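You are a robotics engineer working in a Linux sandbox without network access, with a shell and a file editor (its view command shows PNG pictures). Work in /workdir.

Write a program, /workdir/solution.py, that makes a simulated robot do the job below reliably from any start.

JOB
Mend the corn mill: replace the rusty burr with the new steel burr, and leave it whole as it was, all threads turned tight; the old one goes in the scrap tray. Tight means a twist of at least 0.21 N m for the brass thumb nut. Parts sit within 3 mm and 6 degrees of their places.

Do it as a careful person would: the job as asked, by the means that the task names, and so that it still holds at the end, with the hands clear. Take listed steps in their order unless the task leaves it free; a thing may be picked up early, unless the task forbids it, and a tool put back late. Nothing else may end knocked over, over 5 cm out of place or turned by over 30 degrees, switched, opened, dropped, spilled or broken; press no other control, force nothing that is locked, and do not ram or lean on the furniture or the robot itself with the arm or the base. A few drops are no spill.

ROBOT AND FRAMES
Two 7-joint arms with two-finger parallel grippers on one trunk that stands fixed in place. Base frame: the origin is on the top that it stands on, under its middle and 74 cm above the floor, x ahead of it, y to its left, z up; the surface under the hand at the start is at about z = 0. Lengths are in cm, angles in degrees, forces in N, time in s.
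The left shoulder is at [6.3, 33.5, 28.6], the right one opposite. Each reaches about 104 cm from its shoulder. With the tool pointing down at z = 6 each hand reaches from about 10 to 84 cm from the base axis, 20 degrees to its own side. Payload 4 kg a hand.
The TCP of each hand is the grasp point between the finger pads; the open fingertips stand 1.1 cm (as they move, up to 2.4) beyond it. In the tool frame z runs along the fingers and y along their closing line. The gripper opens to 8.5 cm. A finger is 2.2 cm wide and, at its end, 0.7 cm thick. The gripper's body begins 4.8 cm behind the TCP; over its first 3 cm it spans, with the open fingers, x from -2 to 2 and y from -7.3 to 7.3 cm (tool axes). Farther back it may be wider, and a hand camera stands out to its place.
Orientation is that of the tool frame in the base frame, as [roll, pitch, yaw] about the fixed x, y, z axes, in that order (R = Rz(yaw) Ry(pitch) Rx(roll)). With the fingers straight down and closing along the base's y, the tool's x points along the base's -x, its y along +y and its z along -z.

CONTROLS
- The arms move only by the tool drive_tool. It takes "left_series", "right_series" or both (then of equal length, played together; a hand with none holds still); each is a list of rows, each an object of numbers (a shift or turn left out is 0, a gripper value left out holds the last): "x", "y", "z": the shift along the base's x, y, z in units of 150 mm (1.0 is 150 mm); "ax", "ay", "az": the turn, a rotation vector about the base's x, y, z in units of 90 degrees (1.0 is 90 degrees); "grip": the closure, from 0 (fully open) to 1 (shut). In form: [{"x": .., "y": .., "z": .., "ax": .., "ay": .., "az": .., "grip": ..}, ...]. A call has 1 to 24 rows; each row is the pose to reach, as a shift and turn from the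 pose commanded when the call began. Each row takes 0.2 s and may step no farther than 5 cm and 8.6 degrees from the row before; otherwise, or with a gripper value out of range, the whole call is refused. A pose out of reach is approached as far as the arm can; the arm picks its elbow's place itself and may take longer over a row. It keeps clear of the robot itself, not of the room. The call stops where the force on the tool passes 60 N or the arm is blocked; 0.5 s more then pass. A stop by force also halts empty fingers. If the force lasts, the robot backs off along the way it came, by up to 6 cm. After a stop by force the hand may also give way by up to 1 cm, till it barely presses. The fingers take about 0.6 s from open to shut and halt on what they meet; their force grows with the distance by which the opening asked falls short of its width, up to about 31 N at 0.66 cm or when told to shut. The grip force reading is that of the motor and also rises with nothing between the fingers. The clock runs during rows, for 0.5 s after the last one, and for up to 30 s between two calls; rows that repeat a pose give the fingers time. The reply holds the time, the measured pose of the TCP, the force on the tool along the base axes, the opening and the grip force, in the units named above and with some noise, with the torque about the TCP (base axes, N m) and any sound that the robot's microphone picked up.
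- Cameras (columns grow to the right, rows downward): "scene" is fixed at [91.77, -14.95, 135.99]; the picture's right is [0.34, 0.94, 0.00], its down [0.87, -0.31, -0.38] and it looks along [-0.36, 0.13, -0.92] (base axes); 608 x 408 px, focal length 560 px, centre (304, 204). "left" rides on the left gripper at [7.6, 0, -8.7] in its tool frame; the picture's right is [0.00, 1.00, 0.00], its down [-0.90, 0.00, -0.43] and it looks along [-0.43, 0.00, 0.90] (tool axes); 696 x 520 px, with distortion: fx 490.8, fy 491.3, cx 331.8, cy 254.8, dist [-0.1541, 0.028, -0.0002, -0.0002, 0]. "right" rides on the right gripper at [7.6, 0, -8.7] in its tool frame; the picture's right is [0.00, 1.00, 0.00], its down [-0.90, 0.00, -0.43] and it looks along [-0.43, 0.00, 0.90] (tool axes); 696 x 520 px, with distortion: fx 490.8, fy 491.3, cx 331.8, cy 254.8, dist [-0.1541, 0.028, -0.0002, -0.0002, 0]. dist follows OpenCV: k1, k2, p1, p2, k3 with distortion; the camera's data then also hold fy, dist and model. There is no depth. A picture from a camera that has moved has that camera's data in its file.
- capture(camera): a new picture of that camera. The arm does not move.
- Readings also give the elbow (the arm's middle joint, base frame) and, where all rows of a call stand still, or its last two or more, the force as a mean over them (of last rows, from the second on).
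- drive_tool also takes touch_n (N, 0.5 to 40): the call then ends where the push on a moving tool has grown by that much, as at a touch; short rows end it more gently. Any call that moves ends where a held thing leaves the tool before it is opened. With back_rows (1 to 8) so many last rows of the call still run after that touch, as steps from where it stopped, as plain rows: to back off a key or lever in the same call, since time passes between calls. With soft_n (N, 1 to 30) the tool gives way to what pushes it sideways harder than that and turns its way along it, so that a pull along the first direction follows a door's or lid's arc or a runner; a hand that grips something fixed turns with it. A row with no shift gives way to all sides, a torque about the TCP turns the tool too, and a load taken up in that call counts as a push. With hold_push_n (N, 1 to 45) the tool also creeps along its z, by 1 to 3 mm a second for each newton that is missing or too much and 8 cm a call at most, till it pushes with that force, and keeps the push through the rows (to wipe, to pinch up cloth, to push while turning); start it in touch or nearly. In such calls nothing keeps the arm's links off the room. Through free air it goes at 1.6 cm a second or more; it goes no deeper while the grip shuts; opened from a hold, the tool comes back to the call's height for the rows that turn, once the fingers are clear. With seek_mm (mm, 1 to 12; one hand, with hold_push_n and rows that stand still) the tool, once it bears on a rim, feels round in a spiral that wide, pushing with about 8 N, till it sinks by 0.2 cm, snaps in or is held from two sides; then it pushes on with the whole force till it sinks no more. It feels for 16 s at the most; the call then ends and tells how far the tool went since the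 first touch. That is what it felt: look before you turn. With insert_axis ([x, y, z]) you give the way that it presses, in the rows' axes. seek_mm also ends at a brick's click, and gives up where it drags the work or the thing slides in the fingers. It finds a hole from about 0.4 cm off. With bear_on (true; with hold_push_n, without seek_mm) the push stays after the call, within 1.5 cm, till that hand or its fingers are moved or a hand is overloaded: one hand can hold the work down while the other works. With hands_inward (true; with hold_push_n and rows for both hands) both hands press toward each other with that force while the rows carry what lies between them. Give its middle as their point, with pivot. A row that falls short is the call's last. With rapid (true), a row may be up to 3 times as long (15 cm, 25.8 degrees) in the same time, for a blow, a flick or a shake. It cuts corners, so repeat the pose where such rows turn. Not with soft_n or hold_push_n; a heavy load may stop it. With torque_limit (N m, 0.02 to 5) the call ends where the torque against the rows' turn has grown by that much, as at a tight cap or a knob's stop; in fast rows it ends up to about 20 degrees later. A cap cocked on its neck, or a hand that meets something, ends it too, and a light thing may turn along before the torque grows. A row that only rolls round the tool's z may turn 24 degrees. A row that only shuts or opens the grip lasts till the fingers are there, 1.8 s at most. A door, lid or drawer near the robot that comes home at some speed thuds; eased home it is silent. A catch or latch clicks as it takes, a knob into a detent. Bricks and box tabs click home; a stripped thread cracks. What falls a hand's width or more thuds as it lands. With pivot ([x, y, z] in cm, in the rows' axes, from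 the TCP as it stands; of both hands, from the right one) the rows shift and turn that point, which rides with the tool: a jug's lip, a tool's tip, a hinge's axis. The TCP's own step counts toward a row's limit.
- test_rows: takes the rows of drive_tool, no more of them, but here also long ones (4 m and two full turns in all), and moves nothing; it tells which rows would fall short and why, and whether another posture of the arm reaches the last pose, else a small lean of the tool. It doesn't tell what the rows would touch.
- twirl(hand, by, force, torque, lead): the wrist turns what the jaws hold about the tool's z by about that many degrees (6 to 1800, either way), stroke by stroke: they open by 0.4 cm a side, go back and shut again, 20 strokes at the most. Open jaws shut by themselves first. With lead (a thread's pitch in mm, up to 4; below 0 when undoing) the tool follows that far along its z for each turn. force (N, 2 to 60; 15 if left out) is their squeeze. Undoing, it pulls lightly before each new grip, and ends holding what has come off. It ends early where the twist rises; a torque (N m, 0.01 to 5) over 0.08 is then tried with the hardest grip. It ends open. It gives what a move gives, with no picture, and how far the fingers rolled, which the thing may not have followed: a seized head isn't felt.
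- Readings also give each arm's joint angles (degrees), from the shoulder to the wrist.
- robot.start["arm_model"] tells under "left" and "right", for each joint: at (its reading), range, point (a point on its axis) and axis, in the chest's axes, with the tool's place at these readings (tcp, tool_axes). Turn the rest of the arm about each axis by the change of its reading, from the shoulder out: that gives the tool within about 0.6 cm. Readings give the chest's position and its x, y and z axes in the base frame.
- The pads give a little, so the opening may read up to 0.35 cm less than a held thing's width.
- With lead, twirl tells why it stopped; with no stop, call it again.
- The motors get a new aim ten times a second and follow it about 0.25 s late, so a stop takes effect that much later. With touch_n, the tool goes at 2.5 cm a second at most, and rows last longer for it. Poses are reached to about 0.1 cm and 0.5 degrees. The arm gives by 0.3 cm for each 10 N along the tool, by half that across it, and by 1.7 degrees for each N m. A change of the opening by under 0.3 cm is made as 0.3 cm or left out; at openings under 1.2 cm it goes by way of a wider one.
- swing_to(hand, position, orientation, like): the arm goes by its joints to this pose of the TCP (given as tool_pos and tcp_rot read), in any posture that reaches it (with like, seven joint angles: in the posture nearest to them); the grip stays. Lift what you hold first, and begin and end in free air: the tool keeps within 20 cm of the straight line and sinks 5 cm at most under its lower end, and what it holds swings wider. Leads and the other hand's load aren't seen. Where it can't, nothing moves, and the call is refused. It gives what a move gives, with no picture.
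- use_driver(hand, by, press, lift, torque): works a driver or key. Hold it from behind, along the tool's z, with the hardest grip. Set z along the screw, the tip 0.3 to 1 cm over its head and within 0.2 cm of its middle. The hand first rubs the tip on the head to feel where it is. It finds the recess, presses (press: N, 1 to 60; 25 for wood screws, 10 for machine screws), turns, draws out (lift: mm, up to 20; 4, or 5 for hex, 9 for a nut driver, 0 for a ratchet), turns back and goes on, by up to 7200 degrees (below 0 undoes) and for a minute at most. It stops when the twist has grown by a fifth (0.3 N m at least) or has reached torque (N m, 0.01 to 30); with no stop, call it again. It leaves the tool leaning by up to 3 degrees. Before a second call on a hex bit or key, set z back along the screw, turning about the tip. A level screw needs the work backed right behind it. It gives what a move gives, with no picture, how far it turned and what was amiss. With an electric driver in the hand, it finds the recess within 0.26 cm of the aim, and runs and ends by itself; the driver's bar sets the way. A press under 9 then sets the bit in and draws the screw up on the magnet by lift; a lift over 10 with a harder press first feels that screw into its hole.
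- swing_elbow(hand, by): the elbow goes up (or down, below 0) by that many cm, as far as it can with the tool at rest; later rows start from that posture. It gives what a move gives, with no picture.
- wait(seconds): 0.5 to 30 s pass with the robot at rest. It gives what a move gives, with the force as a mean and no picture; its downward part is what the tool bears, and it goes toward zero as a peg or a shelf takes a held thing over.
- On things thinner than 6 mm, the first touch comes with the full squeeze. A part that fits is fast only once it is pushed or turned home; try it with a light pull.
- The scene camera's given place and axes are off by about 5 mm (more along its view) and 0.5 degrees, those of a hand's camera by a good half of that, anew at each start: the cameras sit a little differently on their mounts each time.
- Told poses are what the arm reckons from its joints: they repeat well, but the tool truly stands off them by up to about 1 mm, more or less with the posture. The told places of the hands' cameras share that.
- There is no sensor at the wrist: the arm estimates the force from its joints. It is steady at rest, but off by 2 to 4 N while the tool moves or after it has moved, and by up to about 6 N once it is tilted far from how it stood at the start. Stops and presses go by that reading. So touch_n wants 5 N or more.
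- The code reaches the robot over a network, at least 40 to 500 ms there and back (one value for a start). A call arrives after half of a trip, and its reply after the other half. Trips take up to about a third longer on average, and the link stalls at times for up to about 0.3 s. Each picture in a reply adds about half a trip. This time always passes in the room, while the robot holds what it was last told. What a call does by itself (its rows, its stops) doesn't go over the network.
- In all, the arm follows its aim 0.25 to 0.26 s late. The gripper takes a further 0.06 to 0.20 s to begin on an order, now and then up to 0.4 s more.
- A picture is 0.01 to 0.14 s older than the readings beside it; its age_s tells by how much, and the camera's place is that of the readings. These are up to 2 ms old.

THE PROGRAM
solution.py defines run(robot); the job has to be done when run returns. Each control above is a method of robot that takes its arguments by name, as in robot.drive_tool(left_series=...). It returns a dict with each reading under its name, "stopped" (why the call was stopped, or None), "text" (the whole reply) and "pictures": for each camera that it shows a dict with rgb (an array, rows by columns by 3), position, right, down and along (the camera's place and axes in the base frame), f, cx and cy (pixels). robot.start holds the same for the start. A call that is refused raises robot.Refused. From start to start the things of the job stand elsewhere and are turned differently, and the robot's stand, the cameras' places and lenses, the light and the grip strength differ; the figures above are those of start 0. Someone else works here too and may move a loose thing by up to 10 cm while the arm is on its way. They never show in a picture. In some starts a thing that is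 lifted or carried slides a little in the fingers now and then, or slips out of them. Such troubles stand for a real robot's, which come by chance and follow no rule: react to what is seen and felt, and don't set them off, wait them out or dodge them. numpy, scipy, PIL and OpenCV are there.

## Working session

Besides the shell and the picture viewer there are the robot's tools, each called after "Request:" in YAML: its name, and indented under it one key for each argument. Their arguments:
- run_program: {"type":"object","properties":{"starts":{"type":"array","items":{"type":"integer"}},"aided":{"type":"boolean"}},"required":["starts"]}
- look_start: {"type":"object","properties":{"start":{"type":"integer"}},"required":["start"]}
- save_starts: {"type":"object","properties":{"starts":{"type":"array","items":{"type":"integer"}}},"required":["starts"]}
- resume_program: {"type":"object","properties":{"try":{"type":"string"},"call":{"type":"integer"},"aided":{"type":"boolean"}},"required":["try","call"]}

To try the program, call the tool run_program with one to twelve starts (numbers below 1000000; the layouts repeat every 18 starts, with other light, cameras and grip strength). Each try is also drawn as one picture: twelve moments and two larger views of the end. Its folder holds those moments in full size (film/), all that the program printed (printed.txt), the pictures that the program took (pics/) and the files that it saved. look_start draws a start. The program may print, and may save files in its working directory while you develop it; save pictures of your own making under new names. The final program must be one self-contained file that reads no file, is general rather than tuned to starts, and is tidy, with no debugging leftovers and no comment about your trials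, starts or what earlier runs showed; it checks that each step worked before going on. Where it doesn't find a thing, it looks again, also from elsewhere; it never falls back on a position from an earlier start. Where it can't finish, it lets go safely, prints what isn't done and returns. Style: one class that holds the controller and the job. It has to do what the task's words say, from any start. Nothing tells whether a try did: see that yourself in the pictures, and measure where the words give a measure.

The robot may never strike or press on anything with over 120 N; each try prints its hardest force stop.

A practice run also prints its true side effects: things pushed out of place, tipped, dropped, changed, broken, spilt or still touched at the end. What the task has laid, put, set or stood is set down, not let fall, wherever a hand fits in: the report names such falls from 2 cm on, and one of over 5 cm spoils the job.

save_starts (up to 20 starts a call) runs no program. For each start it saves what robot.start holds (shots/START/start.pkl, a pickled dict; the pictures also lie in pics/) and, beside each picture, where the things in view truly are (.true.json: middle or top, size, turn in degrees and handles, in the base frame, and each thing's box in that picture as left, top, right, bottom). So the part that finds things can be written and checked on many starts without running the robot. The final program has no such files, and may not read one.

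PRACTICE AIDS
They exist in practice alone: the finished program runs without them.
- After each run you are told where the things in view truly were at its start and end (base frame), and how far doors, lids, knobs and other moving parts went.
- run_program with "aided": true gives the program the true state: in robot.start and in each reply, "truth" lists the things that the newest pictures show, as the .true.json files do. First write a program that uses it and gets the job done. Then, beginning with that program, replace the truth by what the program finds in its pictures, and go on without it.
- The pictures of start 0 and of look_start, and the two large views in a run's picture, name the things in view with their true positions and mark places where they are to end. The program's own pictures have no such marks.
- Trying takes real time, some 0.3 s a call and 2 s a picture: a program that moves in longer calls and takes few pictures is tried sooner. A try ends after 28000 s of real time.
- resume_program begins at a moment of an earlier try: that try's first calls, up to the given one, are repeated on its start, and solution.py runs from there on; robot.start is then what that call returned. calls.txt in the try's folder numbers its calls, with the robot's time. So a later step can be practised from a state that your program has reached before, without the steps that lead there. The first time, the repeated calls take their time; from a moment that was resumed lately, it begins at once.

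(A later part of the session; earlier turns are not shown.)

```bash
cd /workdir && sed -n 420,860p solution.py
```

```text
        matches = [nearest_edges(camera, thing.edges, p, R, reach) for camera in cameras]
        weight, seen = (np.concatenate([m[k] for m in matches]) for k in (2, 3))
        miss, step = misses(x), np.zeros(len(free))
        slope = np.array([misses(x + 0.001 * doubt[k] * np.eye(12)[k]) - miss for k in free]).T * 1000
        for _ in range(4):
            trust = 0.3 * weight / (1 + ((miss + slope @ step) / (0.4 * reach)) ** 2) ** 2
            step = -np.linalg.solve(slope.T @ (trust[:, None] * slope) + np.eye(len(free)),
                                    slope.T @ (trust * miss) + x[free] / doubt[free])
        x[free] += step * doubt[free]
    cameras, p, R = state(x)
    return SimpleNamespace(**vars(place_of(p, R)), x=x,
                           edges=(weight / (1 + (misses(x) / 1.2) ** 4)).sum() / max(seen.sum(), thing.enough),
                           colours=colour_score(cameras, thing, p[None], R[None])[0])


def search(views, thing, guess, bounds, azimuth=0.0):
    """The best place of a thing within bounds of a guess: by colour first, then by ever sharper edges."""
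    random = np.random.default_rng(0)
    bounds = np.array([*bounds[:5], min(bounds[5], thing.period / 2)], float)
    scale = np.array([1, 1, 1] + [57.3 / thing.size] * 3)
    step = min(bounds[0] / 2, max(0.6, thing.size / 7))
    count = int(np.clip(np.prod(np.maximum(1.5 * bounds / scale / step, 1)), 1000, 60000))
    x = random.uniform(-1, 1, (count, 6)) * bounds * (np.arange(count) > 0)[:, None]
    x = x[np.argsort(-colour_score(views, thing, *displaced(guess, x, azimuth)))[:1000], None]
    for keep in (64, 32, 16, 10, 6, 4, 3, 3):
        p, R = displaced(guess, x.reshape(-1, 6), azimuth)
        score = (colour_score(views, thing, p, R) + edge_score(views, thing, p, R, 0.6 * step)).reshape(len(x), -1)
        order = np.argsort(-score.max(axis=1))[:keep]
        parents = x[order, score.argmax(axis=1)[order]]
        noise = random.normal(size=(keep, 640 // keep, 6)) * np.minimum(step * scale, bounds / 2)
        noise[:, 0] = 0
        x, step = np.clip(parents[:, None] + noise, -bounds, bounds), 0.65 * step
    fits = [refine(views, thing, guess, bounds / 2, azimuth, first, reaches=(8, 5, 3, 2, 2)) for first in parents]
    best = max(fits, key=merit)
    spun = np.array([[*best.x[:5], yaw] for yaw in np.arange(-bounds[5], bounds[5] + 1)])
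    first = spun[np.argmax(edge_score(views, thing, *displaced(guess, spun, azimuth), 0.03))]
    return max(best, refine(views, thing, guess, bounds / 2, azimuth, first), key=merit)


def survey(views, thing, guess):
    """Fit a standing thing and the camera's mount to views from several sides, beginning with each view's own fit."""
    places = np.concatenate([search([view], thing, guess, [2.5, 2.5, 0, 0, 0, 5]).p[:2] for view in views])
    slopes = np.vstack([np.hstack([np.eye(2), -view.R[:2, :2]]) for view in views])
    x, y, *shift = np.linalg.lstsq(slopes, places, rcond=None)[0]
    return refine(views, thing, placing((x, y, 0), guess.yaw), [0.5, 0.5, 0.1, 0, 0, 2], first=[0] * 6 + shift,
                  mount_doubt=[0.25] * 6, reaches=(12, 10, 8, 6, 4, 3, 2, 2))


def merit(fit):
    return fit.edges + 0.3 * fit.colours


def plausible(fit):
    return fit.edges > 0.38 and fit.colours > (0.2 if fit.edges > 0.8 else 0.4)


def lie_of(name, at):
    """The shape that goes with the way in which a thing lies."""
    return min((SHAPES[name], *FALLEN.get(name, ())), key=lambda thing: np.linalg.norm(thing.rest.R[2] - at.R[2]))


def best_lie(view, name, p, reach, floor_under):
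    """The best fit of a part that has fallen near a place, over all the ways in which it can come to lie or lean."""
    fits = []
    for thing in (SHAPES[name], *FALLEN[name]):
        start = place_of([*p[:2], thing.rest.p[2] + floor_under(p)], thing.rest.R)
        fit = search([view], thing, start, [reach, reach, 0, 0, 0, 180])
        fit.p[2] = thing.rest.p[2] + floor_under(fit.p)
        fit = search([view], thing, fit, [1.5 * thing.size, 1.5 * thing.size, 0, 0, 0, 180])
        for rise, tilt in ((1.5, 30), (0, 20)):
            leaning = search([view], thing, fit, [1.5, 1.5, min(rise, thing.size / 2), tilt, tilt, 10])
            if leaning.p[2] > thing.rest.p[2] - 0.2:
                break
        fits.append(leaning if merit(leaning) > merit(fit) + 0.1 else fit)
    return max(fits, key=lambda fit: merit(fit) * min(fit.colours, 0.7))


def nut_in(views, hopper):
    """How a nut that lies anyhow in the hopper fits some views; that goes by its colour alone."""
    grid = np.mgrid[-4.4:4.5:0.2, -4.4:4.5:0.2, 4.4:5].reshape(3, -1).T
    grid = grid[np.hypot(*grid.T[:2]) < 4.4] + hopper.p
    brass = np.any([labels_at(without_glare(view), project(view, grid)) & BRASS for view in views], axis=0)
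    covered = (np.linalg.norm(grid[:, None] - grid[brass], axis=2) < 1.8).sum(axis=1)
    middle = grid[covered == covered.max()].mean(axis=0)
    return SimpleNamespace(**vars(placing(middle - 0.9 * UP)), edges=0.5, colours=covered.max() / 75)


# ---------------------------------------------------------------- the hand, the parts and the room they need
# A post is [x, y, top, radius]; a ball is [x, y, z, radius].

SIDES = {'left': 1, 'right': -1}
UPPER_ARM, FOREARM, HAND_LENGTH = 42.1, 31.4, 31.0
SPINDLE_TOP, THREAD_START, LEAD = 17.4, 16.3, 0.125
SEATS = {'nut': 15.6, 'crank': 14.0, 'hopper': 6.2, 'steel burr': 6.2, 'rusty burr': 6.2}
TRAY_FLOOR, PLATE_TOP, SPOKES_TOP = 0.4, 0.7, 3.45
# The parts on which a nut can come to lie: the middle of that face, and how far it extends from the spindle.
CRADLES = {'crank': ((5, 0, 0.5), (9, 1.5)), 'steel burr': ((0, 0, 2.2), (4, 4)), 'rusty burr': ((0, 0, 2.2), (4, 4))}
TWISTS = (0.35, 0.35, 0.35, 0.31, 0.31, 0.27, 0.27)     # N m; the lower ones are for fingers that slip
CRANK_DRAG = 3.0                                        # how far the nut takes the crank round with it
ROBOT_POSTS = np.array([[6, 33, 99, 7], [6, -33, 99, 9], [-1, 0, 99, 4], [2, 0, 15, 7]], float)     # for the left arm
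BURR_POSTS = [(0, 0, 2.2, 2.8)]
POSTS = {
    'nut': [(0, 0, 1.8, 1.6)],
    'crank': [(0, 0, 1.6, 1.4), *((x, 0, 1, 1) for x in (2.5, 4.2, 6, 7.7)), (10, 0, 5.4, 1.4)],
    'hopper': [(0, 0, 5.85, 6.2), (0, 0, 7.7, 1.4)],
    'steel burr': BURR_POSTS,
    'rusty burr': BURR_POSTS,
    'tray': [(x, y, 2.5, 2.7) for x in (-4.3, -1.4, 1.4, 4.3) for y in (-3.3, 0, 3.3)],
    'mill': [(0, 0, 7, 5), (0, 0, SPINDLE_TOP, 0.8), (0, -6, 5, 2.2), (0, -8, 4.2, 2),
             *((x, y, 1.4, 0.7) for x in (-6.2, 6.2) for y in (-4.7, 4.7)),
             *((x, y, PLATE_TOP, 1.8) for x in np.linspace(-5.9, 5.9, 6) for y in np.linspace(-4.4, 4.4, 5))],
    'leaflet': [(x, y + 1.5, min(26.5, 2 * y + 4), 1.8)
                for x in np.arange(-20, 21, 2.5) for y in np.arange(0, 17, 2.5)],
}


def grip_of(width, opening, point=(0, 0, 0), height=0.0, sides=(), back=0.0, lean=0.0, spin=0.0, edgewise=None):
    """A way to hold a part: the TCP's height over a point of it and distance behind that, the azimuths at which
    the pads lie flat on it, how far it may spin in them, and its width if it may be caught edgewise."""
    return SimpleNamespace(width=width, opening=opening, point=np.array(point), height=height,
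                           sides=np.array(sides, float), back=back, lean=lean, spin=spin, thinnest=edgewise or width)


# The spindle stands far above a seated burr, so the hand takes that from aslant.
BURR_GRIP = grip_of(5.55, 6.6, height=3.05, sides=range(10, 360, 20), back=0.4, lean=33, spin=9)
GRIPS = {
    'nut': grip_of(3.0, 4.3, height=2.9, sides=range(0, 360, 15)),
    'crank': grip_of(1.6, 3.2, height=2.5, sides=[180], back=2.8, spin=5),
    'hopper': grip_of(2.45, 4.0, height=7.8, sides=[a + b for a in range(0, 360, 60) for b in (-7.5, 7.5)], spin=4),
    'steel burr': BURR_GRIP,
    'rusty burr': BURR_GRIP,
}
# A part that has fallen over, or lies in a corner, is pinched across something round.
PINCHES = {
    'nut': grip_of(3.0, 4.4, (0, 0, 1.25), edgewise=1.8),
    'crank': grip_of(2.7, 4.6, (10, 0, 3.5)),
    'crank arm': grip_of(1.6, 3.4, (3.8, 0, 0.36), edgewise=0.73),
    'hopper': grip_of(2.5, 4.2, (0, 0, 6.9)),
    'upturned hopper': grip_of(7.5, 8.5, (0, 0, 1.2)),
    'steel burr': grip_of(5.55, 6.8, (0, 0, 1.1)),
    'rusty burr': grip_of(5.55, 6.8, (0, 0, 1.1)),
}


def least_turned(name, at, before):
    """A thing's place, reached from an earlier one by the least turn that its symmetry allows."""
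    period = 360 if on_its_side(at) else SHAPES[name].period
    yaw = before.yaw + (wrap(at.yaw - before.yaw, period) if period else 0.0)
    return SimpleNamespace(**dict(vars(at), yaw=yaw, R=at.R if at.tilt else turn(yaw * UP)))


def balls_of(name, at):
    return spread_out([(x, y, radius, radius) for x, y, _, radius in POSTS[name]], at)


def posts_of(name, at):
    if at.tilt < 45:
        return spread_out(POSTS[name], at)
    return np.array([(x, y, z + radius, radius) for x, y, z, radius in balls_of(name, at)])


def bodies_of(posts, at):
    """The corners of a prism round each post."""
    return [spread_out([[x, y, z] + (radius + 0.4) * unit(a) for z in (0, min(top, 30)) for a in range(0, 360, 24)], at)
            for x, y, top, radius in posts]


def pose_of(p, azimuth, lean=0.0):
    return np.array([*p, azimuth, lean, 0.0])


def raised(pose, height, spin=0.0):
    return pose + [0, 0, height, spin, 0, 0]


def tool_axes(pose):
    return Rotation.from_euler('xyz', [180 + pose[5], -pose[4], pose[3]], degrees=True).as_matrix()


def drawn_back(pose, distance):
    return pose - np.pad(distance * tool_axes(pose)[:, 2], (0, 3))


def hand_at(pose):
    return SimpleNamespace(p=pose[:3], R=tool_axes(pose))


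def grasp_of(grip, at, azimuth):
    return pose_of(at.p - grip.back * unit(azimuth) + grip.height * UP, azimuth, grip.lean)


def grasps(grip, at):
    return [grasp_of(grip, at, azimuth) for azimuth in at.yaw + grip.sides]


def pinches(name, at):
    """The grip for a part as it lies, and the poses that take it there: across its axis, or the nut by its faces."""
    grip = PINCHES['upturned hopper' if name == 'hopper' and at.tilt > 135 else name]
    centre, poses = at.p + at.R @ grip.point, []
    step = (90 if name == 'nut' else 180) if on_its_side(at) else 20
    for side in {'crank': (90, 270), 'crank arm': (0, 180)}.get(name, range(0, 360, step)):
        for lean in (-35, -15, 0, 15, 30, 45):
            axes = tool_axes(pose_of(centre, at.yaw + side, lean))
            lowest = centre[2] + 0.8 * axes[2, 2] - 1.1 * abs(axes[2, 0])
            p = centre - (fingertip(grip.width) - 0.8) * axes[:, 2] + max(0.2 - lowest, 0) * UP
            if grip is not PINCHES['hopper'] or axes[:, 2] @ at.R[:, 2] < -0.3:
                poses.append(pose_of(p, at.yaw + side, lean))
    return grip, poses


def rocking(at, pose):
    """The change of lean that takes a pinched part to its next lie toward upright, and the pose's drawback."""
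    tipped = np.degrees(np.arctan2(at.R[:, 2] @ unit(pose[3]), at.R[2, 2]))
    wanted, allowed = (np.copysign(95, -pose[4]), 8) if abs(tipped) > 135 else (tipped, 32)
    change = np.clip(pose[4] + wanted, -45, 55) - pose[4]
    if abs(wanted - change) > allowed or abs(at.R[:, 2] @ unit(pose[3] + 90)) > 0.7:
        return 0.0, 20 + excess(-pose[4], 15)
    return change, excess(abs(wanted - change), 10) + excess(-pose[4], 15)


def in_steps(start, stops, step=4.5, spin=8.0):
    """Poses from a start through some stops, at most a step and a spin apart."""
    poses = []
    for stop in stops:
        size = max(np.linalg.norm((stop - start)[:3]) / step, np.linalg.norm((stop - start)[3:]) / spin)
        poses += list(np.linspace(start, stop, int(np.ceil(size - 0.001)) + 1)[1:])
        start = stop
    return poses or [start]


def hand_balls(opening):
    y = opening / 2
    finger = np.array([(0, y + 0.2, 1.0, 1.1), (0, y + 0.7, -0.6, 1.4), (0, y + 1.6, -2.6, 1.8),
                       (0, y / 2 + 3.4, -5.5, 2), (0, 3, -7, 2.3), (6, 2.4, -15.3, 2.7)])
    return np.vstack([finger, finger * [1, -1, 1, 1], (0, 0, -7, 2.3), (0, 0, -12, 4.2), (-4.3, 0, -10, 2.8),
                      (8.1, 0, -9.8, 2.7), (0, 0, -18, 5), (0, 0, -24, 5.5), (0, 0, -31, 6.5)])


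def beside(points, posts):
    """The level distance of each point from each post."""
    return np.hypot(points[..., None, 0] - posts[:, 0], points[..., None, 1] - posts[:, 1]) - posts[:, 3]


def clearance(balls, posts):
    aside, above = beside(balls, posts), balls[:, None, 2] - posts[:, 2]
    distance = np.where((aside > 0) & (above > 0), np.hypot(aside, above), np.maximum(aside, above))
    return (distance - balls[:, None, 3]).min()


def excess(value, scale):
    return (np.maximum(value, 0) / scale) ** 2


def strain(shoulder, pose):
    """How awkward a pose is for an arm with its elbow up: cramped, stretched, or the wrist near a limit or straight."""
    fingers = tool_axes(pose)[:, 2]
    wrist = pose[:3] - HAND_LENGTH * fingers - shoulder
    reach, out = np.linalg.norm(wrist), unit(bearing(wrist))
    cosine = (reach ** 2 + FOREARM ** 2 - UPPER_ARM ** 2) / (2 * FOREARM * reach)
    pitch = np.arcsin(wrist[2] / reach) - np.arccos(np.clip(cosine, -1, 1))
    bend = np.degrees(np.arccos(np.clip(fingers @ (out * np.cos(pitch) + UP * np.sin(pitch)), -1, 1)))
    backward = np.degrees(np.arcsin(np.clip(fingers @ (UP * np.cos(pitch) - out * np.sin(pitch)), -1, 1)))
    return (excess(33 - reach, 3) + excess(reach - 64, 4) + excess(bend - 90, 10) + excess(28 - bend, 6)
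            + excess(backward + 10, 10) + excess(abs(pose[3] - bearing(wrist)) - 110, 40))


class MillMender:
    """The controller and the job. A step that goes wrong raises RuntimeError and is tried again."""

    class Stuck(Exception):
        """A step has gone wrong too often."""

    def __init__(self, robot):
        self.robot, self.reply = robot, robot.start
        self.hand = self.shoulder = self.aim = None
        self.mount = np.zeros(6)            # the hand camera's offset from its told place
        self.first_sight = None             # the view in which the mill was found, and its place in that view
        self.at, self.mislaid = {}, set()   # where things stand, and which have to be looked for first
        self.tumbled = set()                # the mislaid parts that may have fallen over
        self.vain_searches = []             # a thing's name for each search that did not find it
        self.spots = {}                     # where parts are laid aside
        self.held = self.grip = None        # the held part's name, and the grip
        self.hold = None                    # its place in the tool frame; that frame is upright when it is set down
        self.lie = None                     # the place in the tool frame at which a pinched part really is
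        self.table = None                   # a map of the distance to the end of the bare top
        self.stroke = None                  # the azimuths between which the hand can turn over the spindle
        self.fishings = 0                   # how often the fingers have gone after the nut in the hopper
        self.run_down = 0.0                 # how far the nut has been turned on

    # ------------------------------------------------------------ moving

    def call(self, control, **arguments):
        reply = getattr(self.robot, control)(**arguments)
        if 't' in reply:
            self.reply = reply
        return reply

    def read(self, name):
        return self.reply[f'{self.hand}_{name}']

    def measured(self):
        roll, pitch, yaw = self.read('tcp_rot')
        return np.array([*self.read('tool_pos'), self.aim[3] + wrap(yaw - self.aim[3]), -pitch, wrap(roll - 180)])

    def astray(self):
        off = self.measured() - self.aim
        return np.linalg.norm(off[:3]) > 0.7 or np.linalg.norm(off[3:]) > 5

    def outward(self, p):
        return bearing(p[:3] - self.shoulder)

    def series(self, poses, opening=None):
        """The rows that lead from the aim through some poses."""
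        rows, last = [], np.zeros(3)
        grip = {} if opening is None else {'grip': float(np.clip(1 - opening / 8.53, 0, 1))}
        for pose in poses:
            spin = Rotation.from_matrix(tool_axes(pose) @ tool_axes(self.aim).T).as_rotvec(degrees=True)
            long_way = spin * (1 - 360 / max(np.linalg.norm(spin), 1e-9))
            last = spin if np.linalg.norm(spin - last) < np.linalg.norm(long_way - last) else long_way
            values = np.r_[(pose - self.aim)[:3] / 15, last / 90].round(7).tolist()
            rows.append(dict(zip(('x', 'y', 'z', 'ax', 'ay', 'az'), values), **grip))
        return {f'{self.hand}_series': rows}

    def move(self, *stops, step=4.5, spin=8.0, opening=None, may_halt=False, **feel):
        """Move through some stops. Returns False at a halt that was allowed or felt for; any other is a trouble."""
        poses = in_steps(self.aim, stops, step, spin)
        while poses:
            count, turns = min(24, len(poses)), abs(np.array(poses) - self.aim)[:, 3:]
            while count > 1 and turns[count - 1, 0] > 110 and turns[count - 1, 1:].any():
                count -= 1
            stopped = self.call('drive_tool', **self.series(poses[:count], opening), **feel)['stopped']
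            self.aim, poses = poses[count - 1], poses[count:]
            if not stopped and self.astray():
                self.call('wait', seconds=1)        # a stretched arm swings for a moment
            halted = stopped or self.astray()
            if halted:
                self.aim = self.measured()
            self.check_hold()
            if halted and not (feel or may_halt):
                raise RuntimeError(stopped or 'the arm fell short')
            if halted:
                return False
        return True

    def jaws(self, opening):
        self.call('drive_tool', **self.series([self.aim], opening))
        return self.read('gripper_width')

    def reachable(self, stops):
        poses = in_steps(self.aim, stops, 200, 60)
        return (len(poses) <= 24
                and f'{self.hand} hand would fall short' not in self.call('test_rows', **self.series(poses)))

    def use(self, hand):
        """Work with one hand, lifted clear; the other waits high up at its own side."""
        shifts = {}
        for name, side in SIDES.items():
            p = np.array(self.reply[f'{name}_tool_pos'])
            shifts[name] = max(46 - p[2], 0) * UP if name == hand else [36, 46 * side, 52] - p
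        count = int(max(map(np.linalg.norm, shifts.values())) / 4.8) + 1
        self.call('drive_tool', **{f'{name}_series': [dict(zip('xyz', (shift * (k + 1) / count / 15).tolist()))
                                                      for k in range(count)] for name, shift in shifts.items()})
        self.hand, self.shoulder = hand, np.array([6.3, 33.5 * SIDES[hand], 28.6])
        self.take_bearings()

    def take_bearings(self):
        """Aim where the hand is, with its azimuth counted from the arm's outward direction."""
        self.aim = pose_of(self.shoulder, self.outward(np.array(self.read('tool_pos'))))
        self.aim = self.measured()

    def swing_over(self, p):
        """Swing into a plain posture, with the camera looking straight down on a place."""
        azimuth = float(self.outward(p))
        self.call('swing_to', hand=self.hand, position=[float(p[0]), float(p[1]), 46.0],
                  orientation=[180, -25, azimuth], like=[-SIDES[self.hand] * azimuth, 15, 0, 80, 0, 70, 0])
        self.take_bearings()
        self.check_hold()

    def regroup(self):
        """Rise clear of everything and swing over the middle of the work."""
        mill = self.at['mill']
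        if self.aim[2] < 40:
            nearer = np.array([*(0.75 * self.aim[:2] + 0.25 * mill.p[:2]), 41, *self.aim[3:]])
            drawn_in = pose_of([*(0.8 * self.aim[:2] + 0.2 * self.shoulder[:2]), 41], self.outward(self.aim))
            ways = [self.route([stop], self.read('gripper_width')) for stop in (nearer, drawn_in)]
            if not self.move(*next(filter(self.reachable, ways), ways[0]), may_halt=True):
                self.move(raised(self.aim, 41 - self.aim[2]), may_halt=self.aim[2] > 21)
        self.swing_over(mill.p + 8 * unit(mill.yaw))

    # ------------------------------------------------------------ planning

    def posts(self, site=None):
        """What stands in the way, leaving out the things at the site that is being worked on."""
        things = [posts_of(name, at) for name, at in self.at.items()
                  if site is None or np.linalg.norm((at.p - site)[:2]) > (3.5 if name == 'hopper' else 1.5)]
        return np.vstack([ROBOT_POSTS * [1, SIDES[self.hand], 1, 1], *things])

    def route(self, stops, opening):
        """A way through some stops that arches over whatever stands in between."""
        body, posts = hand_balls(opening), self.posts()
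        posts = posts[posts[:, 2] < 40]
        if self.held:
            body = np.vstack([body, balls_of(self.held, self.hold)])
        way, corners = [self.aim], [0]
        for stop in stops:
            way += in_steps(way[-1], [stop], 1.5)
            corners.append(len(way) - 1)
        way = np.array(way)
        for pose in way:
            balls = spread_out(body, hand_at(pose))
            room = balls[:, 3:] + 1.3
            pose[2] += np.where(beside(balls, posts) < room, posts[:, 2] + room - balls[:, 2:3], 0).max(initial=0)
        peaks = [0]
        while peaks[-1] < len(way) - 1:
            rises = way[peaks[-1] + 1:, 2] - way[peaks[-1], 2]
            slopes = rises / np.arange(1, len(rises) + 1)
            peaks.append(peaks[-1] + 1 + np.flatnonzero(slopes > slopes.max() - 1e-6)[-1])
        way[:, 2] = np.interp(np.arange(len(way)), peaks, way[peaks, 2])
        way = [self.aim, *way[sorted({*peaks, *corners})], stops[-1]]
        return [a for a, b in zip(way[1:-1], way) if min(abs(a - b).max(), abs(a - way[-1]).max()) > 0.05] + way[-1:]

    def way_over(self, pose, height, opening):
        """The easiest way to a height over a pose from which the arm can go down to it, or None."""
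        end = raised(pose, height)
        halfway = (self.aim + end) / 2 * [1, 1, 1, 1, 0, 0]
        over_mill = pose_of(self.at['mill'].p + 30 * UP, halfway[3])
        ways = [self.route(stops, opening) for stops in ([end], [halfway, end], [over_mill, end])]
        ways.sort(key=lambda way: sum(1 + min(strain(self.shoulder, a), 20) for a in in_steps(self.aim, way)))
        if self.held:
            # Going straight up and down leaves only the clear top under a part.
            stops = [self.aim, *ways[0]]
            top = max(stop[2] for stop in stops)
            ways.insert(0, [*(raised(stop, top - stop[2]) for stop in stops), end])
        return next((way for way in ways if self.reachable(way + [pose])), None)

    def ranked(self, poses, opening, posts, bother=None):
        """Costs and poses, the easiest and roomiest first, wound either way round, less those that don't fit."""
        body, rated = hand_balls(opening), []
        for pose in poses:
            room, out = clearance(spread_out(body, hand_at(pose)), posts), self.outward(pose)
            for azimuth in out + wrap(pose[3] - out) + np.array([0, -360, 360]):
```

```bash
cd /workdir && sed -n 860,1250p solution.py
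```

```text
            for azimuth in out + wrap(pose[3] - out) + np.array([0, -360, 360]):
                wound = raised(pose, 0, azimuth - pose[3])
                if room > -0.7 and abs(azimuth - out) < 200 and abs(azimuth - self.aim[3]) < 350:
                    cost = sum(strain(self.shoulder, raised(wound, z)) for z in (0, 8)) + excess(2 - room, 0.6)
                    rated.append((cost + (bother(wound) if bother else 0), wound))
        return sorted(rated, key=lambda entry: entry[0] + abs(entry[1][3] - self.aim[3]) / 150)

    def travel(self, poses, height=0.0, site=None, opening=None, bother=None):
        """Go to a height over the handiest of some poses, and return that pose."""
        width = opening or self.read('gripper_width')
        joints = self.read('joint angles')
        if abs(joints[4]) > 105 or joints[1] < -30:
            self.regroup()
        elif self.read('elbow')[2] < 42:
            self.call('swing_elbow', hand=self.hand, by=8)
        for first_try in (True, False):
            for _, pose in self.ranked(poses, width, self.posts(site), bother)[:10]:
                way = self.way_over(pose, height, width)
                if way:
                    self.move(*way, opening=opening)
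                    return pose
            if first_try:
                self.regroup()
        raise RuntimeError('the arm finds no way there')

    def map_table(self, views):
        """Map the top round the mill, a cell to a cm: how far it is to where no wood was seen, and to the brink."""
        cells = np.stack(np.meshgrid(np.arange(-45, 46), np.arange(-45, 46), [0]), axis=-1)[:, :, 0] + self.at['mill'].p
        labels = np.array([labels_at(view, project(view, cells)) for view in views])
        wood = np.any((labels & WOOD) | (labels == BRASS), axis=0) | (self.table.room > 0 if self.table else False)
        wood = cv2.medianBlur(wood.astype(np.uint8), 3)
        wood = cv2.morphologyEx(wood, cv2.MORPH_CLOSE, np.ones((4, 4), np.uint8), borderValue=0)
        pieces = cv2.connectedComponents(wood)[1]       # the smaller ones may be floorboards
        largest = np.argwhere(pieces == np.bincount(pieces.ravel(), wood.ravel()).argmax())
        known = np.vstack([largest[:, ::-1], self.posts()[:, :2] - cells[0, 0, :2]])
        top = cv2.fillConvexPoly(np.zeros_like(wood), cv2.convexHull(known.astype(np.int32)), 1)
        room, inland = (cv2.distanceTransform(area, cv2.DIST_L2, 5) for area in (wood, top))
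        self.table = SimpleNamespace(cells=cells, room=room, inland=inland)

    def shun(self, name, p):
        """Strike a place that has proved bad for a part off the map."""
        self.table.room[np.linalg.norm(self.table.cells - p, axis=2) < 5 + POSTS[name][0][3]] = 0

    def free_places(self, name, posts):
        """Places on the bare top where a part has room, with what speaks against them."""
        mill, cells = self.at['mill'], self.table.cells
        room = np.minimum(self.table.room, beside(cells, posts).min(axis=2)).astype(np.float32)
        places = cells[::2, ::2].reshape(-1, 3)
        reach = np.linalg.norm((places - self.shoulder)[:, :2], axis=1)
        from_other_arm = np.linalg.norm((places - self.shoulder * [1, -1, 1])[:, :2], axis=1)
        effort = (np.linalg.norm(places - mill.p, axis=1) / 10 + excess(33 - reach, 3) + excess(reach - 64, 3)
                  + excess(21 - from_other_arm, 2))
        # Should a part slip, it must not roll off the top; the nut rolls best.
        effort += excess((28 if name == 'nut' else 18) - self.table.inland[::2, ::2].ravel(), 5)
        if 'steel burr' in self.at and name != 'steel burr':
            effort += excess(9 + POSTS[name][0][3] - np.linalg.norm(places - self.at['steel burr'].p, axis=1), 4)
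        for spin in range(-150, 181, 30) if name == 'crank' else [0]:
            feet = spread_out(POSTS[name], placing((0, 0, 0), mill.yaw + spin))
            free = (read_at(room, (places[:, None] + feet[:, :3] - cells[0, 0])[..., :2]) - feet[:, 3]).min(axis=1)
            costs = effort + excess(4.5 - free, 1.6) + abs(spin) / 150
            for k in np.argsort(costs)[:60]:
                if free[k] > 1.2:
                    yield costs[k], placing(places[k], mill.yaw + spin)

    def spot_for(self, name):
        """A place near the mill with room to set a part down, held as it is, and to take it up again."""
        if name in self.spots:
            return self.spots[name]
        grip, options = GRIPS[name], []
        to_come = [(other, self.seat_of(other)) for other in ('crank', 'hopper') if name == 'nut']
        posts = np.vstack([self.posts()] + [posts_of(other, at) for other, at in [*self.spots.items(), *to_come]])
        for cost, at in self.free_places(name, posts):
            puts = takes = self.ranked(grasps(grip, at)[::1 if name == 'crank' else 2], grip.opening + 1, posts)
            if self.held == name:
                yaws = [at.yaw] if name == 'crank' else range(0, 360, 30)
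                puts = self.ranked([self.holding(at.p, yaw) for yaw in yaws], self.grip.opening + 1, posts)
            if takes and puts:
                options.append((cost + takes[0][0] + (self.held == name) * puts[0][0], at, puts[0][1]))
        options.sort(key=lambda option: option[0])
        while options:
            _, at, pose = options[0]
            if self.way_over(pose, 7, grip.opening):
                self.spots[name] = at
                return at
            options = [other for other in options if np.linalg.norm((other[2] - pose) * [1, 1, 0, 0.1, 0, 0]) > 4]
        raise RuntimeError(f'there is no room for the {name}')

    # ------------------------------------------------------------ looking

    def look(self):
        view = remounted(view_of(self.call('capture', camera=self.hand)['pictures'][self.hand]), self.mount)
        hide_fingers(view, hand_at(self.measured()), self.read('gripper_width'))
        return view

    def look_at_scene(self):
        return view_of(self.call('capture', camera='scene')['pictures']['scene'])

    def look_down_on(self, p, side=0.0, distance=29.0):
        """Look at a place from above and to one side, or else from wherever the arm can get to."""
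        for spins in ((0, -30, 30), range(60, 301, 30)):
            poses = [drawn_back(pose_of(p, self.outward(p) + side + spin, lean), distance)
                     for spin in spins for lean in (5, 20, 35)]
            if self.works(self.travel, poses, opening=None if self.held else 8.5):
                break
        return self.look()

    def seat_of(self, name):
        return placing(self.at['mill'].p + SEATS[name] * UP, self.at['mill'].yaw)

    def on_spindle(self, at):
        return at.p[2] > 5 and at.R[2, 2] > 0.8 and np.linalg.norm((at.p - self.at['mill'].p)[:2]) < 1

    def in_hopper(self, at):
        """Whether the nut, at a place, lies in the hopper."""
        return self.within('hopper', at.p, (5, 5)) and 2 < at.p[2] - self.at['hopper'].p[2] < 7

    def within(self, name, p, half_size):
        return name in self.at and np.all(abs((p - self.at[name].p) @ self.at[name].R)[:2] < half_size)

    def floor_under(self, p):
        return TRAY_FLOOR if self.within('tray', p, (5, 4)) else PLATE_TOP if self.within('mill', p, (7.5, 6)) else 0.0

    def spindle_fit(self, name, view, guess, reach):
        """How a part best fits a view along the spindle, within reach of a guess."""
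        droop = 14 if name == 'crank' else 5
        fit = search([view], SHAPES[name], guess, [0.2, 0.2, reach, 1, droop, 25 * reach], guess.yaw)
        fit.p, fit.tilt = self.at['mill'].p + (SEATS[name] if fit.p[2] < SEATS[name] + 0.25 else fit.p[2]) * UP, 0.0
        return fit

    def top_fit(self, name, view, guess, reach):
        """How a thing best fits a view over the top, within reach of a guess and lying as that does."""
        thing = lie_of(name, guess)
        fit = search([view], thing, guess, [reach, reach, 0, 0, 0, 180])
        floor = self.floor_under(fit.p) if name in GRIPS else 0.0
        if not guess.tilt and floor != guess.p[2] < 1:
            fit = search([view], thing, placing([*fit.p[:2], floor], fit.yaw), [1, 1, 0, 0, 0, 180])
        return fit

    def fallen_fit(self, name, view, p, reach, height):
        """How a part that may lie anyhow best fits a view: on a thing of some height, or else on the top."""
        if height:
            return best_lie(without_glare(view), name, p, reach, lambda _: height)
        others = set(self.at) - self.mislaid - {name, 'mill'} - ({'tray'} if name == 'rusty burr' else set())
        bodies = [body for other in others for body in bodies_of(POSTS[other], self.at[other])]
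        bodies += bodies_of(ROBOT_POSTS * [1, SIDES[self.hand], 1, 0.75], placing((0, 0, 0)))
        return best_lie(top_only(view, bodies), name, p, reach, self.floor_under)

    def note(self, name, fit):
        """Note where a thing is, if it fits well enough."""
        if plausible(fit):
            self.at[name] = place_of(fit.p, fit.R) if fit.tilt > 6 else placing(fit.p, fit.yaw)
            self.mislaid.discard(name)
            self.tumbled.discard(name)
        return plausible(fit)

    def sight(self, name, view, guess, reach):
        return self.note(name, self.top_fit(name, view, guess, reach))

    def glimpse(self, name, view, p, reach, height=0.0):
        """Look for a thing round a place in a wide view. How a fallen part lies takes a second look from near by."""
        if name not in self.tumbled:
            return self.sight(name, view, placing(p * [1, 1, 0]), reach)
        fit = self.fallen_fit(name, view, p, reach, height)
        if plausible(fit) or fit.colours > 0.7:
            middle = fit.p + fit.R @ PINCHES[name].point / 2
            near = self.fallen_fit(name, self.look_down_on(middle, distance=18), fit.p, min(reach, 10), height)
            return self.note(name, near) or fit.edges > 0.6 and self.note(name, fit)
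        return False

    def spy_on_parts(self, name, view, last):
        """Look for a part along the spindle, and for a fallen nut on the parts that can catch it."""
        length = SPINDLE_TOP - SEATS[name] + 1
        guess = placing(self.at['mill'].p + (SPINDLE_TOP + 0.5 - length / 2) * UP, last.yaw)
        fit = self.spindle_fit(name, view, guess, length / 2)
        if np.linalg.norm((last.p - guess.p)[:2]) < 4 and self.note(name, fit):
            return True
        if name != 'nut' or name not in self.tumbled or fit.colours > 0.3:
            return False
        for other, (middle, extent) in CRADLES.items():
            if other in self.at and self.on_spindle(self.at[other]):
                p = spread_out([middle], self.at[other])[0]
                if self.glimpse(name, view, p, 3.3, p[2]) and self.within(other, self.at[name].p, extent):
                    return True
                self.mislay(name)
        return 'hopper' in self.at and self.note(name, nut_in([view], self.at['hopper']))

    def where(self, name):
        """Where a thing is. A mislaid one is looked for where it was last, from several sides, and then all round."""
        if name in self.at and name not in self.mislaid:
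            return self.at[name]
        mill = self.at['mill']
        last = self.at.pop(name, None) or placing(mill.p + 15 * unit(mill.yaw))
        outlooks = [(last.p, side) for side in (0, 90, -90)]
        outlooks += [(mill.p + 22 * unit(mill.yaw + a), 0) for a in (0, 60, 180, 120)]
        try:
            for p, side in outlooks if self.vain_searches.count(name) < 2 else ():
                view = self.look_down_on(p * [1, 1, 0.5], side)
                if (name in SEATS and self.spy_on_parts(name, view, last) or self.glimpse(name, view, p, 25)
                        or side and self.glimpse(name, self.look_at_scene(), mill.p, 50)):
                    self.at[name] = least_turned(name, self.at[name], last)
                    return self.at[name]
            self.vain_searches.append(name)
            raise self.doubt(name, f'the {name} is nowhere to be seen')
        finally:
            self.at.setdefault(name, last)

    def mislay(self, name):
        """From now on a thing has to be looked for, and may lie anyhow."""
        self.mislaid.add(name)
        self.tumbled |= {name} & set(FALLEN)

    def doubt(self, name, trouble):
        """A trouble that leaves a thing mislaid."""
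        self.mislay(name)
        return RuntimeError(trouble)

    def confirm(self, name, leeway, roughly=False):
        """Look again at a thing. It is a trouble if it has moved by more than the leeway, or isn't seen;
        roughly lets the latter pass, for a thing that may be hidden from here and is felt for next."""
        before, view = self.at[name], self.look()
        if self.on_spindle(before):
            fit = self.spindle_fit(name, view, before, 0.8)
        else:
            unmoved = search([view], lie_of(name, before), before, [1.5, 1.5, 0, 0, 0, 30])
            unmoved.edges += 0.12 if before.tilt else 0.0
            fit = self.top_fit(name, view, before, 11)
            fit = unmoved if plausible(unmoved) and merit(unmoved) > merit(fit) - 0.15 else fit
            if roughly and not plausible(fit):
                return before
        if not self.note(name, fit):
            raise self.doubt(name, f'the {name} is not where it was')
        at = self.at[name] = least_turned(name, self.at[name], before)
        if np.linalg.norm(at.p - before.p) > leeway or abs(at.yaw - before.yaw) > 15 * leeway:
            raise RuntimeError(f'the {name} has moved')
        return at

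    # ------------------------------------------------------------ handling

    def held_at(self):
        hand = hand_at(self.measured())
        R = hand.R @ self.hold.R
        return SimpleNamespace(p=hand.p + hand.R @ self.hold.p, R=R, yaw=bearing(R[:, 0]))

    def held_yaw(self, pose):
        return bearing((tool_axes(pose) @ self.hold.R)[:, 0])

    def in_hand(self, at):
        hand = hand_at(self.measured())
        return SimpleNamespace(p=(at.p - hand.p) @ hand.R, R=hand.R.T @ at.R)

    def holding(self, p, yaw):
        """The pose that holds the part upright at a place."""
        R = turn(yaw * UP) @ self.hold.R.T
        roll, pitch, azimuth = Rotation.from_matrix(R).as_euler('xyz', degrees=True)
        return np.array([*(p - R @ self.hold.p), self.aim[3] + wrap(azimuth - self.aim[3]), -pitch, wrap(roll - 180)])

    def check_hold(self):
        name, stopped = self.held, self.reply['stopped'] or ''
        if name and ('left the tool' in stopped or self.read('gripper_width') < self.grip.thinnest - 0.6):
            self.lose_hold()
            raise RuntimeError(f'the {name} has slipped out of the fingers')

    def lose_hold(self):
        """The held part is loose somewhere below."""
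        name, at = self.held, self.held_at()
        self.at[name], self.held = placing(at.p, at.yaw), None
        self.mislay(name)

    def gauge(self):
        """Measure how the held part sits in the fingers; tells whether it was seen there."""
        views, thing, guess, spin = [self.look()], SHAPES[self.held], self.held_at(), self.grip.spin
        for slide, tilt in ((0.8, 10), (1.6, 25)):
            fit = search(views, thing, guess, [slide, 0.3, slide, 1, tilt, spin], self.aim[3])
            if abs(fit.x[4]) < 2.5:
                level = fit.x[:6] * [1, 1, 1, 0, 0, 1]
                fit = refine(views, thing, guess, [0.4, 0.15, 0.4, 0, 0, spin / 2], self.aim[3], level)
            if plausible(fit):
                self.hold = self.in_hand(fit)
                return True
        return False

    def reach_for(self, name, grip, poses, bother=None):
        """Bring the open fingers round a part, with a look from higher up and another at the last moment."""
        at = self.at[name]
        grasp = self.travel(poses, 7, at.p, grip.opening + 1, bother)
        for height, leeway in ((2.5, 1.5), (0.0, 1.0)):
            before, at = at, self.confirm(name, leeway, roughly=grip is not GRIPS[name])
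            offset = turn((at.yaw - before.yaw) * UP) @ (grasp[:3] - before.p - before.R @ grip.point)
            grasp = pose_of(at.p + at.R @ grip.point + offset, grasp[3] + at.yaw - before.yaw, grasp[4])
            if height:
                self.move(raised(grasp, height), opening=grip.opening)
        self.move(raised(grasp, 2))
        halted = not self.move(grasp, step=1.0, touch_n=10)
        if halted and self.aim[2] > grasp[2] + (0.3 if grip is GRIPS[name] else 0.8):
            raise self.doubt(name, f'the fingers met something at the {name}')
        self.grip = grip

    def reach_into_hopper(self):
        """Bring the fingers round the nut in the hopper, astride the hub and as deep as they go."""
        self.fishings += 1
        views = [self.look_down_on(self.where('hopper').p + 4 * UP, side) for side in (-45, 45)]
        hopper = self.confirm('hopper', 1)
        if not self.note('nut', nut_in(views, hopper)):
            raise self.doubt('nut', 'the nut is not in the hopper')
        self.grip, out = PINCHES['nut'], (self.at['nut'].p - hopper.p)[:2]
        radius = np.clip(np.linalg.norm(out) - 0.7, 1.5, 2.3)
        p = hopper.p + radius * unit(bearing(out)) + (SPOKES_TOP + fingertip(3)) * UP
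        grasp = self.travel([pose_of(p, bearing(out) + side) for side in (0, 180)], 7, p, 4.1)
        self.confirm('hopper', 1)
        self.move(raised(grasp, 2.5))
        for opening in (4.1, 3.4):
            self.jaws(opening)
            self.move(grasp, step=0.4, touch_n=7)

    def pinch(self, name):
        if not self.grip.thinnest - 0.3 <= self.jaws(0) <= self.grip.width + 0.3:
            raise self.doubt(name, f'the fingers did not close on the {name}')

    def lift(self):
        at = self.held_at()
        self.move(raised(self.aim, max(SPINDLE_TOP + 1.5 - at.p[2], 0) if self.on_spindle(at) else 3), step=1.5)

    def reach_cost(self, at, grip, poses):
        """The cost of the handiest of some poses at a part that the arm can get to."""
        options = self.ranked(poses, grip.opening + 1, self.posts(at.p))[:10]
        return next((cost for cost, pose in options if self.way_over(pose, 7, grip.opening + 1)), np.inf)

    def pinch_for(self, name):
        """The cost, grip and poses for a part as it lies; the crank's arm will do where its knob is out of reach."""
        for kind in ('crank', 'crank arm') if name == 'crank' else (name,):
            grip, poses = pinches(kind, self.at[name])
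            cost = self.reach_cost(self.at[name], grip, poses)
            if cost < np.inf:
                break
        return cost, grip, poses

    def awkward(self, name):
        """Whether a part is held askew, has fallen over or onto another, or is better got out of a corner first."""
        if self.held:
            return self.grip is not GRIPS[name]
        at, grip = self.where(name), GRIPS[name]
        if self.on_spindle(at):
            return False
        if at.tilt or at.p[2] > 1:
            return True
        cost = 0.0 if self.at_its_spot(name) else self.reach_cost(at, grip, grasps(grip, at))
        return cost > 8 and self.pinch_for(name)[0] < cost - 3

    def at_its_spot(self, name):
        return name in self.spots and np.linalg.norm(self.at[name].p - self.spots[name].p) < 1.5

    def pinch_as_it_lies(self, name):
        """Pick a part up so that the hand can rock it toward upright about the closing line."""
        lie = self.at[name]
        fishing = name == 'nut' and self.in_hopper(lie)
        if fishing:
            self.reach_into_hopper()
        else:
            self.reach_for(name, *self.pinch_for(name)[1:], bother=lambda pose: rocking(lie, pose)[1])
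        self.pinch(name)
        at = self.at.pop(name)
        rocked = self.aim + [0, 0, 0, 0, rocking(at, self.aim)[0], 0]
        frame = tool_axes(self.aim) @ tool_axes(rocked).T @ turn(at.yaw * UP)
        corners = np.vstack(bodies_of(POSTS[name][:1], at))
        middle = corners.mean(axis=0)
        self.hold = self.in_hand(place_of(middle + ((corners - middle) @ frame[:, 2]).min() * frame[:, 2], frame))
        self.held, self.lie = name, self.in_hand(at)
        self.spots.pop(name, None)
        self.lift()
        if fishing and not self.works(self.confirm, 'hopper', 0.7):
            self.put_down_loosely()
            raise self.doubt('hopper', 'the hopper comes along with the nut')

    def rocking_left(self, pose):
        """The cost of the next quarter turn, if the pinched part needs one after it is set down from a pose."""
        hand = hand_at(pose)
        at = place_of(hand.p + hand.R @ self.lie.p, hand.R @ self.lie.R)
        if at.tilt < 45:
            return 0.0
        grip, poses = pinches(self.held, at)
        options = self.ranked(poses, grip.opening + 1, self.posts(), lambda pinch: rocking(at, pinch)[1])
        return min([25.0] + [cost for cost, _ in options])

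    def put_down_loosely(self):
        """Let a pinched part down till it is borne, and leave it to settle as it will."""
        self.move(raised(self.aim, -7), step=0.6, touch_n=7)
        self.lose_hold()
        self.jaws(self.grip.opening)
        self.move(drawn_back(self.aim, 4), raised(drawn_back(self.aim, 4), 4), step=2.0)

    def nut_is_shut_in(self):
```

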